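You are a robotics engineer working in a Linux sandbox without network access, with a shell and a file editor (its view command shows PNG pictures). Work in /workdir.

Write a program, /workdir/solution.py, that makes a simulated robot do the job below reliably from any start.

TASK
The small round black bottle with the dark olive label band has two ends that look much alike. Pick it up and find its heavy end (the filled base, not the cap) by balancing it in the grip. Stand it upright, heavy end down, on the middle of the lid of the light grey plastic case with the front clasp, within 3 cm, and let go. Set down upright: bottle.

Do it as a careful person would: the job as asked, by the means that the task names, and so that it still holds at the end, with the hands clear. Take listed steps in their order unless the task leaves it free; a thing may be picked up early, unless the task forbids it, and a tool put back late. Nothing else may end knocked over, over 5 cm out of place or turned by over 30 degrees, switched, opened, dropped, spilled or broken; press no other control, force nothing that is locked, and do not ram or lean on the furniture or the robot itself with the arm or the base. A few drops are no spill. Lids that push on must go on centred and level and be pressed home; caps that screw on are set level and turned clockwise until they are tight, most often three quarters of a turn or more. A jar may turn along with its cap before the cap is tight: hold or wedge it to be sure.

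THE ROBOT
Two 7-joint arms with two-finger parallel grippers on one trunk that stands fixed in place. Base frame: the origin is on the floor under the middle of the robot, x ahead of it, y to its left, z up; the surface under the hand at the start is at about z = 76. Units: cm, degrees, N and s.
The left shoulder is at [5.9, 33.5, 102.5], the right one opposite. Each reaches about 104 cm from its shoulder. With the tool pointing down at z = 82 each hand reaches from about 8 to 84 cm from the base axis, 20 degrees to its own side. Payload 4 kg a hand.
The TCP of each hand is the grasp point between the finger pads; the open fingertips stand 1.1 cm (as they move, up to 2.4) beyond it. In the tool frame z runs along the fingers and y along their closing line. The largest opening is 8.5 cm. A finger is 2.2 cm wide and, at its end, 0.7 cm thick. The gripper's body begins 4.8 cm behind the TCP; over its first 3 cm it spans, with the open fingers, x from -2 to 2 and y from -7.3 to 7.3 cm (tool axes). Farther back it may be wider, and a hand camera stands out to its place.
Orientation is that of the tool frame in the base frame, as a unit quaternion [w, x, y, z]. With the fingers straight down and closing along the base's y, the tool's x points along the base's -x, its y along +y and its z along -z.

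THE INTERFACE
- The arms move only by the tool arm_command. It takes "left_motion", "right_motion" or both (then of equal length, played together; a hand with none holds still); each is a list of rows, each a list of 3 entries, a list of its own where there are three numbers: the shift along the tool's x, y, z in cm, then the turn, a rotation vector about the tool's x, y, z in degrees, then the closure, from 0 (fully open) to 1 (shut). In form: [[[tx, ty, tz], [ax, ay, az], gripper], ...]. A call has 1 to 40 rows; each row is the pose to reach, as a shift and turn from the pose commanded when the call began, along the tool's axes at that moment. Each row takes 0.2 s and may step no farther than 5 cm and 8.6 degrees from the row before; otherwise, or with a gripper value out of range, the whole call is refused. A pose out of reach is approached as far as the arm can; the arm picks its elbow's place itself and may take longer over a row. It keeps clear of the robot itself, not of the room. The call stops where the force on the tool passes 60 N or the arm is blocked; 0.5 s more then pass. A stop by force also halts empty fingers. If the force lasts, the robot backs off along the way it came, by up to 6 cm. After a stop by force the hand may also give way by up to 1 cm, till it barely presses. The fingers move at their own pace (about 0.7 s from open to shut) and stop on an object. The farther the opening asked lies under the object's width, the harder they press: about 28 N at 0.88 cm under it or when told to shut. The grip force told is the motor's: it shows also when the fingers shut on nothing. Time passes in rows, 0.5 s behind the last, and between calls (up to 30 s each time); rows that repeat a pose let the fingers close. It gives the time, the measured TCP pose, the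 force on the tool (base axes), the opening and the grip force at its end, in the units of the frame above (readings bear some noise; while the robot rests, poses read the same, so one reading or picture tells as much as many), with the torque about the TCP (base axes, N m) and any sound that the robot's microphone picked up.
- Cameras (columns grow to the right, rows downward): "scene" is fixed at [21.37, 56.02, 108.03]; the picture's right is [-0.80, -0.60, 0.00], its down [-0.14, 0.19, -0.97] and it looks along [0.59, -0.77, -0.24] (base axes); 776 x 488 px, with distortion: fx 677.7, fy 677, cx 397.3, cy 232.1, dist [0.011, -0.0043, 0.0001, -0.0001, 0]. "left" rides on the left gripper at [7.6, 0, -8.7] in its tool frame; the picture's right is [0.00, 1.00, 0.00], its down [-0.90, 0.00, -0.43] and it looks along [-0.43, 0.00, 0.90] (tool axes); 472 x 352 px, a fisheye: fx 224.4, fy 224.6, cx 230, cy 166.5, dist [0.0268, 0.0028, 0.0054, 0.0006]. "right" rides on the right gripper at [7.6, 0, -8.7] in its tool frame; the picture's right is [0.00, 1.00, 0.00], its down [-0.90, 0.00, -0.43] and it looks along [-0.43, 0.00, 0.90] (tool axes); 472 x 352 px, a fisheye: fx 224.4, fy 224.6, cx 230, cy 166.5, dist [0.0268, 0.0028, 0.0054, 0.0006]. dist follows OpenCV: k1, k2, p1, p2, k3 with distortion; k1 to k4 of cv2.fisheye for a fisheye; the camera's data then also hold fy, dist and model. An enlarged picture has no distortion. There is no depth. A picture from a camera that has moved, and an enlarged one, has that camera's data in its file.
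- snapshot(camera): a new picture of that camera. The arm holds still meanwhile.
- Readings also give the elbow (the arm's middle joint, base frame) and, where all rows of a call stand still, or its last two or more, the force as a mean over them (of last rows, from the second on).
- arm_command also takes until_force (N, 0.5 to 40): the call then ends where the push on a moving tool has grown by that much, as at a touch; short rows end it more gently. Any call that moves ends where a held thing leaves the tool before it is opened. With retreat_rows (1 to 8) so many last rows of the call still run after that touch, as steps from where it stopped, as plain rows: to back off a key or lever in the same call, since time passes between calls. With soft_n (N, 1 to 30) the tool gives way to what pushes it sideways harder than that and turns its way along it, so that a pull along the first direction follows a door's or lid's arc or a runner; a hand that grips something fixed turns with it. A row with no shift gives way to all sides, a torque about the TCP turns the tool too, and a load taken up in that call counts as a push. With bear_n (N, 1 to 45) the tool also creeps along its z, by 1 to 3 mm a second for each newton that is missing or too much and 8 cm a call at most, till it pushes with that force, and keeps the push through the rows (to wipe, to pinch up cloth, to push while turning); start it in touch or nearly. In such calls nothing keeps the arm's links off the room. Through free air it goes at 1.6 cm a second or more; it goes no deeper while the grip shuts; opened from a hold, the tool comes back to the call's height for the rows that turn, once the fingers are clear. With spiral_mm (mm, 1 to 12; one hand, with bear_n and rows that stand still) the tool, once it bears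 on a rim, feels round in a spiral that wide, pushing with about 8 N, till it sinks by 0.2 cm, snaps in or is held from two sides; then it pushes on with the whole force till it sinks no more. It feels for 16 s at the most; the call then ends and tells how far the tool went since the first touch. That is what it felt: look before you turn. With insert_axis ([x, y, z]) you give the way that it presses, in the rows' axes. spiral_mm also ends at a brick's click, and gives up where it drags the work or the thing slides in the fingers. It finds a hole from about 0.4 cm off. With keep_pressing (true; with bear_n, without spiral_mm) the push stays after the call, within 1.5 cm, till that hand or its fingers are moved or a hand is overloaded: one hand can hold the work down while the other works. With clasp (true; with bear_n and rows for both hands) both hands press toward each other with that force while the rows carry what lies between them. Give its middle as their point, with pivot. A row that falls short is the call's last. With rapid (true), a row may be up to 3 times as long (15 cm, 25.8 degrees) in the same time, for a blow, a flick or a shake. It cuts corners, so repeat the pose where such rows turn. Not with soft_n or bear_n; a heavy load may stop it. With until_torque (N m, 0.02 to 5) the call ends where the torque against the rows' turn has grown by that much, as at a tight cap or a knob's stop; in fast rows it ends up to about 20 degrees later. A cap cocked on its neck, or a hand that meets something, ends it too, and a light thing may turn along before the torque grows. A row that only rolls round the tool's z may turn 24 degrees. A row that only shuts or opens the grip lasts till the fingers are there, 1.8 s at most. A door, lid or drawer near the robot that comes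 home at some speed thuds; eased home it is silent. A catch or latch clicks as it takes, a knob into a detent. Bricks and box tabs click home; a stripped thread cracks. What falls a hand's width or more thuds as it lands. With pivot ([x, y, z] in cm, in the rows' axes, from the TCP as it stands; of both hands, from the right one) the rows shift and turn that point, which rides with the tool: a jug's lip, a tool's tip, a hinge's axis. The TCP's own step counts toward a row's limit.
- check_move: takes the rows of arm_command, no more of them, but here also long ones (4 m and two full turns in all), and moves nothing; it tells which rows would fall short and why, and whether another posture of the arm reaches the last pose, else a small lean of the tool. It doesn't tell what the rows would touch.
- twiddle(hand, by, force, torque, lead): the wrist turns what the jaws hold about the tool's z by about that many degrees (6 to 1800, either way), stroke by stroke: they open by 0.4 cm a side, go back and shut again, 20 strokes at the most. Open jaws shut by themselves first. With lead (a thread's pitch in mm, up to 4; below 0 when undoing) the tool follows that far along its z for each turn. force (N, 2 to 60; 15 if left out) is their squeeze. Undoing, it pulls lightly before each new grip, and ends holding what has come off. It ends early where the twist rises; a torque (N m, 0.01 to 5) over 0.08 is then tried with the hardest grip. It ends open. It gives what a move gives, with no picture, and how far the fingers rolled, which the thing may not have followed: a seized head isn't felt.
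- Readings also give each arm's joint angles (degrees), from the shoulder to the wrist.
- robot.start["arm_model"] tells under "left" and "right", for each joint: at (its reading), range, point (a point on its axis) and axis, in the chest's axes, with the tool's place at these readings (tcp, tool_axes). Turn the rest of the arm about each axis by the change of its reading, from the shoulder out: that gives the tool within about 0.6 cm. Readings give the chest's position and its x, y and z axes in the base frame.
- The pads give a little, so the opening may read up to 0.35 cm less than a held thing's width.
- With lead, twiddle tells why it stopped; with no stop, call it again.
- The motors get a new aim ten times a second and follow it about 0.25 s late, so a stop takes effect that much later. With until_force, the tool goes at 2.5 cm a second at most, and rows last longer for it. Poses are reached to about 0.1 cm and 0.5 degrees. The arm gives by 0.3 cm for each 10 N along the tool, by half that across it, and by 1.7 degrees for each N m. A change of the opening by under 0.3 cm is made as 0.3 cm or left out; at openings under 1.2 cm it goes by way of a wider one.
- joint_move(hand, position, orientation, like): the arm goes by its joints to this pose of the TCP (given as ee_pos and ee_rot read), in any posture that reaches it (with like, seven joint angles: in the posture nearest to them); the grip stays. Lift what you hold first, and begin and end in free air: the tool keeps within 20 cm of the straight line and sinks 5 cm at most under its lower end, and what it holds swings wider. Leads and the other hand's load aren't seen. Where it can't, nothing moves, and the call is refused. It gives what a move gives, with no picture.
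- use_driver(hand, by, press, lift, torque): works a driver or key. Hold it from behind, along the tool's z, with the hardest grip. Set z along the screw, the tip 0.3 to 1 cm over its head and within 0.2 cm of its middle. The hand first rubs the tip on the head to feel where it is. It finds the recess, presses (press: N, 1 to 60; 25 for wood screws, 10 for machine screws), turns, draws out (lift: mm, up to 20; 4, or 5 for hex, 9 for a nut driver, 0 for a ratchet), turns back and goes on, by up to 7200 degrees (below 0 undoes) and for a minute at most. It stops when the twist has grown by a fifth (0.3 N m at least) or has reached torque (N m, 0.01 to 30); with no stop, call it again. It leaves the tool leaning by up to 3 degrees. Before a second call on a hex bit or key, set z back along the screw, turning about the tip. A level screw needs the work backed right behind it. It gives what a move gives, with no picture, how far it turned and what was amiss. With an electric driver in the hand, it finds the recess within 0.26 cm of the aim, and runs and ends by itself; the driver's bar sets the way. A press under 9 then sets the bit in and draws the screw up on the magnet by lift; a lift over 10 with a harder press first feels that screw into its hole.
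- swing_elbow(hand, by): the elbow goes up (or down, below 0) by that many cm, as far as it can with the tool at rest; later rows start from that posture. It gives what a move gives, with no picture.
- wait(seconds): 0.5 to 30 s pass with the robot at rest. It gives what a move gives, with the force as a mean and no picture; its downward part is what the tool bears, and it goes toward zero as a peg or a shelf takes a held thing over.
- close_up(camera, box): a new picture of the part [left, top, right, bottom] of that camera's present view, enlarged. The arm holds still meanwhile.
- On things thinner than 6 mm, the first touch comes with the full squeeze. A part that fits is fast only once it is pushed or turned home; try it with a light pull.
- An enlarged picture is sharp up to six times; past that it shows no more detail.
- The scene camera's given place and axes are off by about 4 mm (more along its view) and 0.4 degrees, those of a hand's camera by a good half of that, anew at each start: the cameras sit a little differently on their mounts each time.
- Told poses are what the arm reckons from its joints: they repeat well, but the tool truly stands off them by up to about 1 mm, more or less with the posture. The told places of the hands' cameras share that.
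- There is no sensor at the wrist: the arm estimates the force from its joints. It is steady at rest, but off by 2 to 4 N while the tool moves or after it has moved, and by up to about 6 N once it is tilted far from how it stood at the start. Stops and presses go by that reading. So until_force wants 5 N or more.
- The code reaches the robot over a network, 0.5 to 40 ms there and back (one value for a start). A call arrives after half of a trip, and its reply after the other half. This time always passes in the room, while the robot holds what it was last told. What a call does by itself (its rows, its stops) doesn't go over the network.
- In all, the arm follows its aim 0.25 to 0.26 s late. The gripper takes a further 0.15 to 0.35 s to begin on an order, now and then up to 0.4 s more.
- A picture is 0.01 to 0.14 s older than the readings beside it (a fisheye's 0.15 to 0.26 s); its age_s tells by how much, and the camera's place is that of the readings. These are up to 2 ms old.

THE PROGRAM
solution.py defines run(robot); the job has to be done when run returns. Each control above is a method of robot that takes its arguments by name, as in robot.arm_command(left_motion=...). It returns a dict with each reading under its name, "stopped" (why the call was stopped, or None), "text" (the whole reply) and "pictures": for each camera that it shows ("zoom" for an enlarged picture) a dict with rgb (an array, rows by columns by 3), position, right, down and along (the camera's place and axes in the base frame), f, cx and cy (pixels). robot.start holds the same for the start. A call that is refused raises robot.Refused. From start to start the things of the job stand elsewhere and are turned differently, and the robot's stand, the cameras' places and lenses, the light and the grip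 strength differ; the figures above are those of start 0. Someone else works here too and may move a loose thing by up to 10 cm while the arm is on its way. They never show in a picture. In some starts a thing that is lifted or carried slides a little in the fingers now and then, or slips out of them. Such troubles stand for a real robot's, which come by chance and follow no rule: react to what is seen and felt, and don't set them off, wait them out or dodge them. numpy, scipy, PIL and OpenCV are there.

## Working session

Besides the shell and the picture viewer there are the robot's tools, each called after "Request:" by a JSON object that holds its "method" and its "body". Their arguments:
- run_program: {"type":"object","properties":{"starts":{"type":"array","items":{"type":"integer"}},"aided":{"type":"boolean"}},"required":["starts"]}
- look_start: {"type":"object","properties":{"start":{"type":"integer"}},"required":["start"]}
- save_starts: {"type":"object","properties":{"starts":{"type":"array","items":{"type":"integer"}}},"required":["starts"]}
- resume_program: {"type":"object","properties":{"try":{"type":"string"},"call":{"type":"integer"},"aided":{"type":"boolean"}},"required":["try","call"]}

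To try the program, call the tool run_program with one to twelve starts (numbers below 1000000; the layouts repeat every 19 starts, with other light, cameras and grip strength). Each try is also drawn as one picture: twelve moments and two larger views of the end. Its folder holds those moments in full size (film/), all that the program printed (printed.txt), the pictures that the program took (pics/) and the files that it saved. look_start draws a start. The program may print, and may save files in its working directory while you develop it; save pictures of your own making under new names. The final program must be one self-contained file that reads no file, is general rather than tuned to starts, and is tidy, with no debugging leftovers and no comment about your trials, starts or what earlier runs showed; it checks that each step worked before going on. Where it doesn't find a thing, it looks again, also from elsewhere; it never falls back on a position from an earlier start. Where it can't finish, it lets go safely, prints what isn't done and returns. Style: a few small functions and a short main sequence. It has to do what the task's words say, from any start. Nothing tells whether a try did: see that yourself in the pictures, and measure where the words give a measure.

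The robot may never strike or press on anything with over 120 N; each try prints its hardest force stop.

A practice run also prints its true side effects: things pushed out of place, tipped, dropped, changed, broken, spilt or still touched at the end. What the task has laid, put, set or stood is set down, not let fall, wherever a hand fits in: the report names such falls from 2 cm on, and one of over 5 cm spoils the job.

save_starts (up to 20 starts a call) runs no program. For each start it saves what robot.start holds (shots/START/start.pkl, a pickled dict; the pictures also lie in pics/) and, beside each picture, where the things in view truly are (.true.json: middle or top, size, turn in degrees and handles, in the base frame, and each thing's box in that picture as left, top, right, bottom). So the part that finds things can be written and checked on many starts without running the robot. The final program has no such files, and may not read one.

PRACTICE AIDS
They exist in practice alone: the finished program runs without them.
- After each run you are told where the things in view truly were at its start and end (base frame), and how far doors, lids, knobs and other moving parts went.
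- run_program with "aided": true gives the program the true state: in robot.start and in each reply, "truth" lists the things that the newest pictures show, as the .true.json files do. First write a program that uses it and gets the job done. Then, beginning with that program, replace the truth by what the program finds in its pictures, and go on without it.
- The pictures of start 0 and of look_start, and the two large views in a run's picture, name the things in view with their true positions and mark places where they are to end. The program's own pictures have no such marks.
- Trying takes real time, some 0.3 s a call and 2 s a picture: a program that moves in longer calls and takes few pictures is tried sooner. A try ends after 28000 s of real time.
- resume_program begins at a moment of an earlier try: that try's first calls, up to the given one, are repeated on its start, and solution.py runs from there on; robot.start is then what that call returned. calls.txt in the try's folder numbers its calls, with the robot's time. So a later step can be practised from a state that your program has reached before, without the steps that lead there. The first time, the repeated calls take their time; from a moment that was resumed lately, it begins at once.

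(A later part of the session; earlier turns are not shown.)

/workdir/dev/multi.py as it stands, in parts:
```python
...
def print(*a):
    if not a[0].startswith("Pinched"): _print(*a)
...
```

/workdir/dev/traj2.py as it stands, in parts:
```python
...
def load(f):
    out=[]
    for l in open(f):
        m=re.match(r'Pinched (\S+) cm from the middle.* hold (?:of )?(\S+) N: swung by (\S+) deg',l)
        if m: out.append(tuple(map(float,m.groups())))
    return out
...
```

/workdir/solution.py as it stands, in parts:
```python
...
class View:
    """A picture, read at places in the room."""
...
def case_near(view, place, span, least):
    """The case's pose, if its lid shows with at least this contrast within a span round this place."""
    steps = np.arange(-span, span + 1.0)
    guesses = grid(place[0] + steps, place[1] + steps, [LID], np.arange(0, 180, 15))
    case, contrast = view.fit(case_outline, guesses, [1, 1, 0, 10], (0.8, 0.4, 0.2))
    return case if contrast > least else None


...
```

```bash
cd /workdir && python - <<'E'
import glob,json,os,numpy as np
from PIL import Image, ImageDraw
import importlib.util,sys
sys.dont_write_bytecode=True
import solution as S
d='runs/051_start102/pics/'
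fs=sorted(glob.glob(d+'*_left.png'))
print(fs)
def view(f):
    j=json.load(open(f[:-3]+'json')); j['rgb']=np.array(Image.open(f).convert('RGB')); return S.View(j,np.zeros(3)),j
for f in sorted(glob.glob(d+'*_right.png')+fs):
    n=int(os.path.basename(f)[:3])
    v,j=view(f)
    if (f in fs and n>0) or (abs(v.eye[2]-105.5)<3 and v.eye[0]<52 and n>0):
        c=S.case_near(v,(66,11),3,0.2); print(os.path.basename(f),np.round(v.eye,1),None if c is None else np.round(c,2))
E
```

```text
['runs/051_start102/pics/000_left.png', 'runs/051_start102/pics/229_left.png', 'runs/051_start102/pics/316_left.png', 'runs/051_start102/pics/321_left.png']
009_right.png [ 48.2  -3.9 106.6] [ 66.63  11.45  80.   103.35]
016_right.png [ 48.2  -3.9 106.6] [ 66.62  11.46  80.   103.26]
017_right.png [ 48.2  -3.9 106.6] [ 66.65  11.48  80.   103.25]
019_right.png [ 48.2  -3.9 106.6] [ 66.65  11.47  80.   103.31]
021_right.png [ 48.2  -3.9 106.6] [ 66.68  11.47  80.   103.15]
023_right.png [ 48.2  -3.9 106.6] [ 66.67  11.48  80.   103.31]
026_right.png [ 48.2  -3.9 106.6] [ 66.66  11.48  80.   103.18]
195_right.png [ 48.1  -3.9 106.6] [ 66.58  11.57  80.   103.04]
196_right.png [ 48.2  -4.  106.6] [ 66.69  11.49  80.   102.83]
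198_right.png [ 48.2  -4.  106.6] [ 66.67  11.48  80.   103.08]
200_right.png [ 48.2  -4.  106.6] [ 66.7   11.49  80.   102.99]
203_right.png [ 48.2  -4.  106.6] [ 66.66  11.5   80.   103.09]
205_right.png [ 48.2  -4.  106.6] [ 66.69  11.49  80.   102.78]
229_left.png [ 51.3  32.5 111.7] [ 65.98  10.34  80.   103.04]
246_right.png [ 48.2  -4.  106.6] [ 66.71  11.48  80.   102.86]
247_right.png [ 48.2  -4.  106.6] [ 66.65  11.45  80.   103.1 ]
249_right.png [ 48.2  -4.  106.6] [ 66.64  11.48  80.   103.02]
251_right.png [ 48.2  -4.  106.6] [ 66.64  11.46  80.   103.14]
253_right.png [ 48.2  -4.  106.6] [ 66.65  11.46  80.   102.92]
255_right.png [ 48.2  -4.  106.6] [ 66.65  11.45  80.   102.85]
285_right.png [ 48.2  -4.  106.6] [ 66.85  11.91  80.   102.85]
286_right.png [ 48.3  -4.  106.6] [ 66.75  11.94  80.   102.78]
288_right.png [ 48.3  -4.  106.6] [ 66.75  11.94  80.   102.57]
290_right.png [ 48.3  -4.  106.6] [ 66.74  11.93  80.   102.88]
292_right.png [ 48.3  -4.  106.6] [ 66.77  11.94  80.   102.69]
294_right.png [ 48.3  -4.  106.6] [ 66.74  11.92  80.   102.38]
316_left.png [ 51.6  32.8 111.7] [ 66.1  10.8  80.  102.7]
321_left.png [ 51.6  32.8 111.7] [ 65.97  10.79  80.   101.68]
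340_right.png [ 48.2  -4.  106.6] [ 66.84  11.93  80.   102.29]
341_right.png [ 48.2  -4.  106.6] [ 66.75  11.93  80.   102.44]
343_right.png [ 48.2  -4.  106.6] [ 66.74  11.93  80.   102.39]
345_right.png [ 48.2  -4.  106.6] [ 66.75  11.94  80.   102.74]
347_right.png [ 48.2  -4.  106.6] [ 66.76  11.98  80.   102.91]
349_right.png [ 48.2  -4.  106.6] [ 66.75  11.95  80.   102.66]
```

```bash
cd /workdir && python - <<'E'
import numpy as np
E={86:((69.3,8.0),(69.0,8.4)),87:((77.0,7.9),(76.9,8.2)),88:((72.2,14.1),(72.2,14.3)),89:((77.2,13.3),(76.8,13.5)),90:((74.1,9.9),(74.5,10.5)),91:((74.8,12.9),(74.5,13.4)),92:((68.6,4.0),(68.6,4.4)),93:((73.5,14.4),(73.7,15.5)),94:((75.7,10.8),(75.6,11.3)),95:((72.5,13.1),(72.8,14.0)),96:((66.9,8.0),(66.3,8.6)),97:((70.3,5.8),(70.2,6.2)),98:((68.0,14.1),(67.4,14.6)),99:((71.1,2.9),(71.4,3.9)),100:((73.2,12.7),(73.2,13.7)),101:((68.7,4.0),(68.1,4.6)),102:((66.3,10.7),(66.1,11.5)),103:((72.6,10.8),(72.4,11.1)),104:((71.7,5.7),(71.5,6.3)),105:((69.1,8.4),(69.0,8.4)),106:((76.9,7.5),(76.9,8.2)),107:((72.5,13.7),(72.2,14.3))}
d={k:round(float(np.hypot(*(np.subtract(*v)))),2) for k,v in E.items()}; print(d,max(d.values()))
E
for r in runs/05[01]_start*; do echo $r $(grep -c Pinched $r/printed.txt) $(grep -c "Starting over" $r/printed.txt) $(cmp -s $r/solution.py solution.py && echo same); done
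```

```text
{86: 0.5, 87: 0.32, 88: 0.2, 89: 0.45, 90: 0.72, 91: 0.58, 92: 0.4, 93: 1.12, 94: 0.51, 95: 0.95, 96: 0.85, 97: 0.41, 98: 0.78, 99: 1.04, 100: 1.0, 101: 0.85, 102: 0.82, 103: 0.36, 104: 0.63, 105: 0.1, 106: 0.7, 107: 0.67} 1.12
runs/050_start86 10 0 same
runs/050_start87 16 0 same
runs/050_start88 12 0 same
runs/050_start89 12 0 same
runs/050_start90 6 0 same
runs/050_start91 8 0 same
runs/050_start92 7 0 same
runs/050_start93 8 0 same
runs/050_start94 9 0 same
runs/050_start95 14 0 same
runs/051_start100 10 0 same
runs/051_start101 9 0 same
runs/051_start102 6 2 same
runs/051_start103 7 0 same
runs/051_start104 27 0 same
runs/051_start105 13 0 same
runs/051_start106 8 0 same
runs/051_start107 7 0 same
runs/051_start96 13 0 same
runs/051_start97 8 0 same
runs/051_start98 8 1 same
runs/051_start99 15 0 same
```

```bash
cd /workdir && python - <<'E'
import glob,os
from PIL import Image, ImageDraw
d='runs/051_start102/'
fs=[f for f in sorted(glob.glob(d+'pics/*_right.png')) if 254<=int(os.path.basename(f)[:3])<=285]+[d+'film/09_196s.png']
print(fs)
W,H=472,352
im=Image.new('RGB',(W*3,H*2))
for i,f in enumerate(fs[:6]):
    p=Image.open(f).convert('RGB').resize((W,H)); ImageDraw.Draw(p).text((5,5),os.path.basename(f),fill='yellow'); im.paste(p,(i%3*W,i//3*H))
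im.save('dev/m102.png')
E
```

```text
['runs/051_start102/pics/255_right.png', 'runs/051_start102/pics/260_right.png', 'runs/051_start102/pics/265_right.png', 'runs/051_start102/pics/285_right.png', 'runs/051_start102/film/09_196s.png']
```

View /workdir/dev/m102.png

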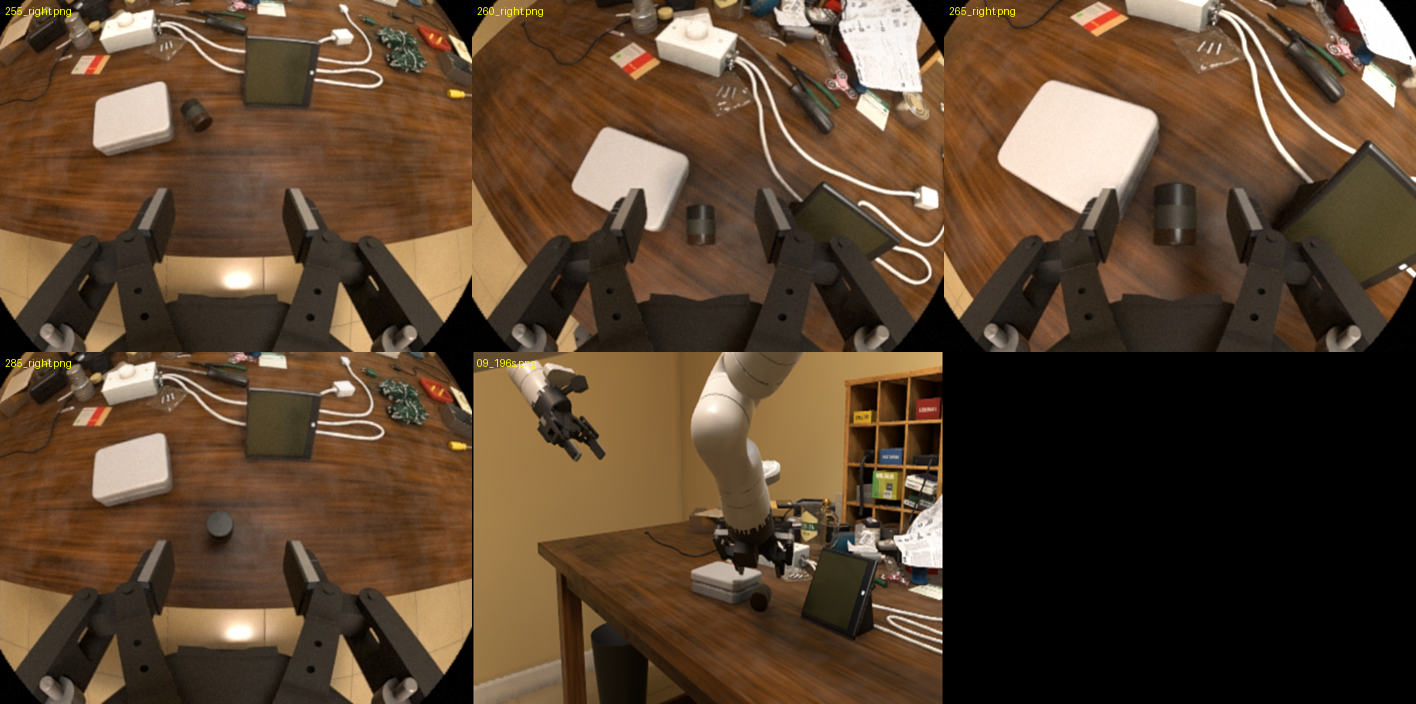

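```bash
cd /workdir && cmp solution.py runs/051_start107/solution.py && cmp solution.py dev/final_v3.py && echo "tested file is in place"; grep -nE "open\(|truth|pickle|json|imwrite|\.save\(|time\.sleep" solution.py; rm -rf __pycache__
```

```text
tested file is in place
```

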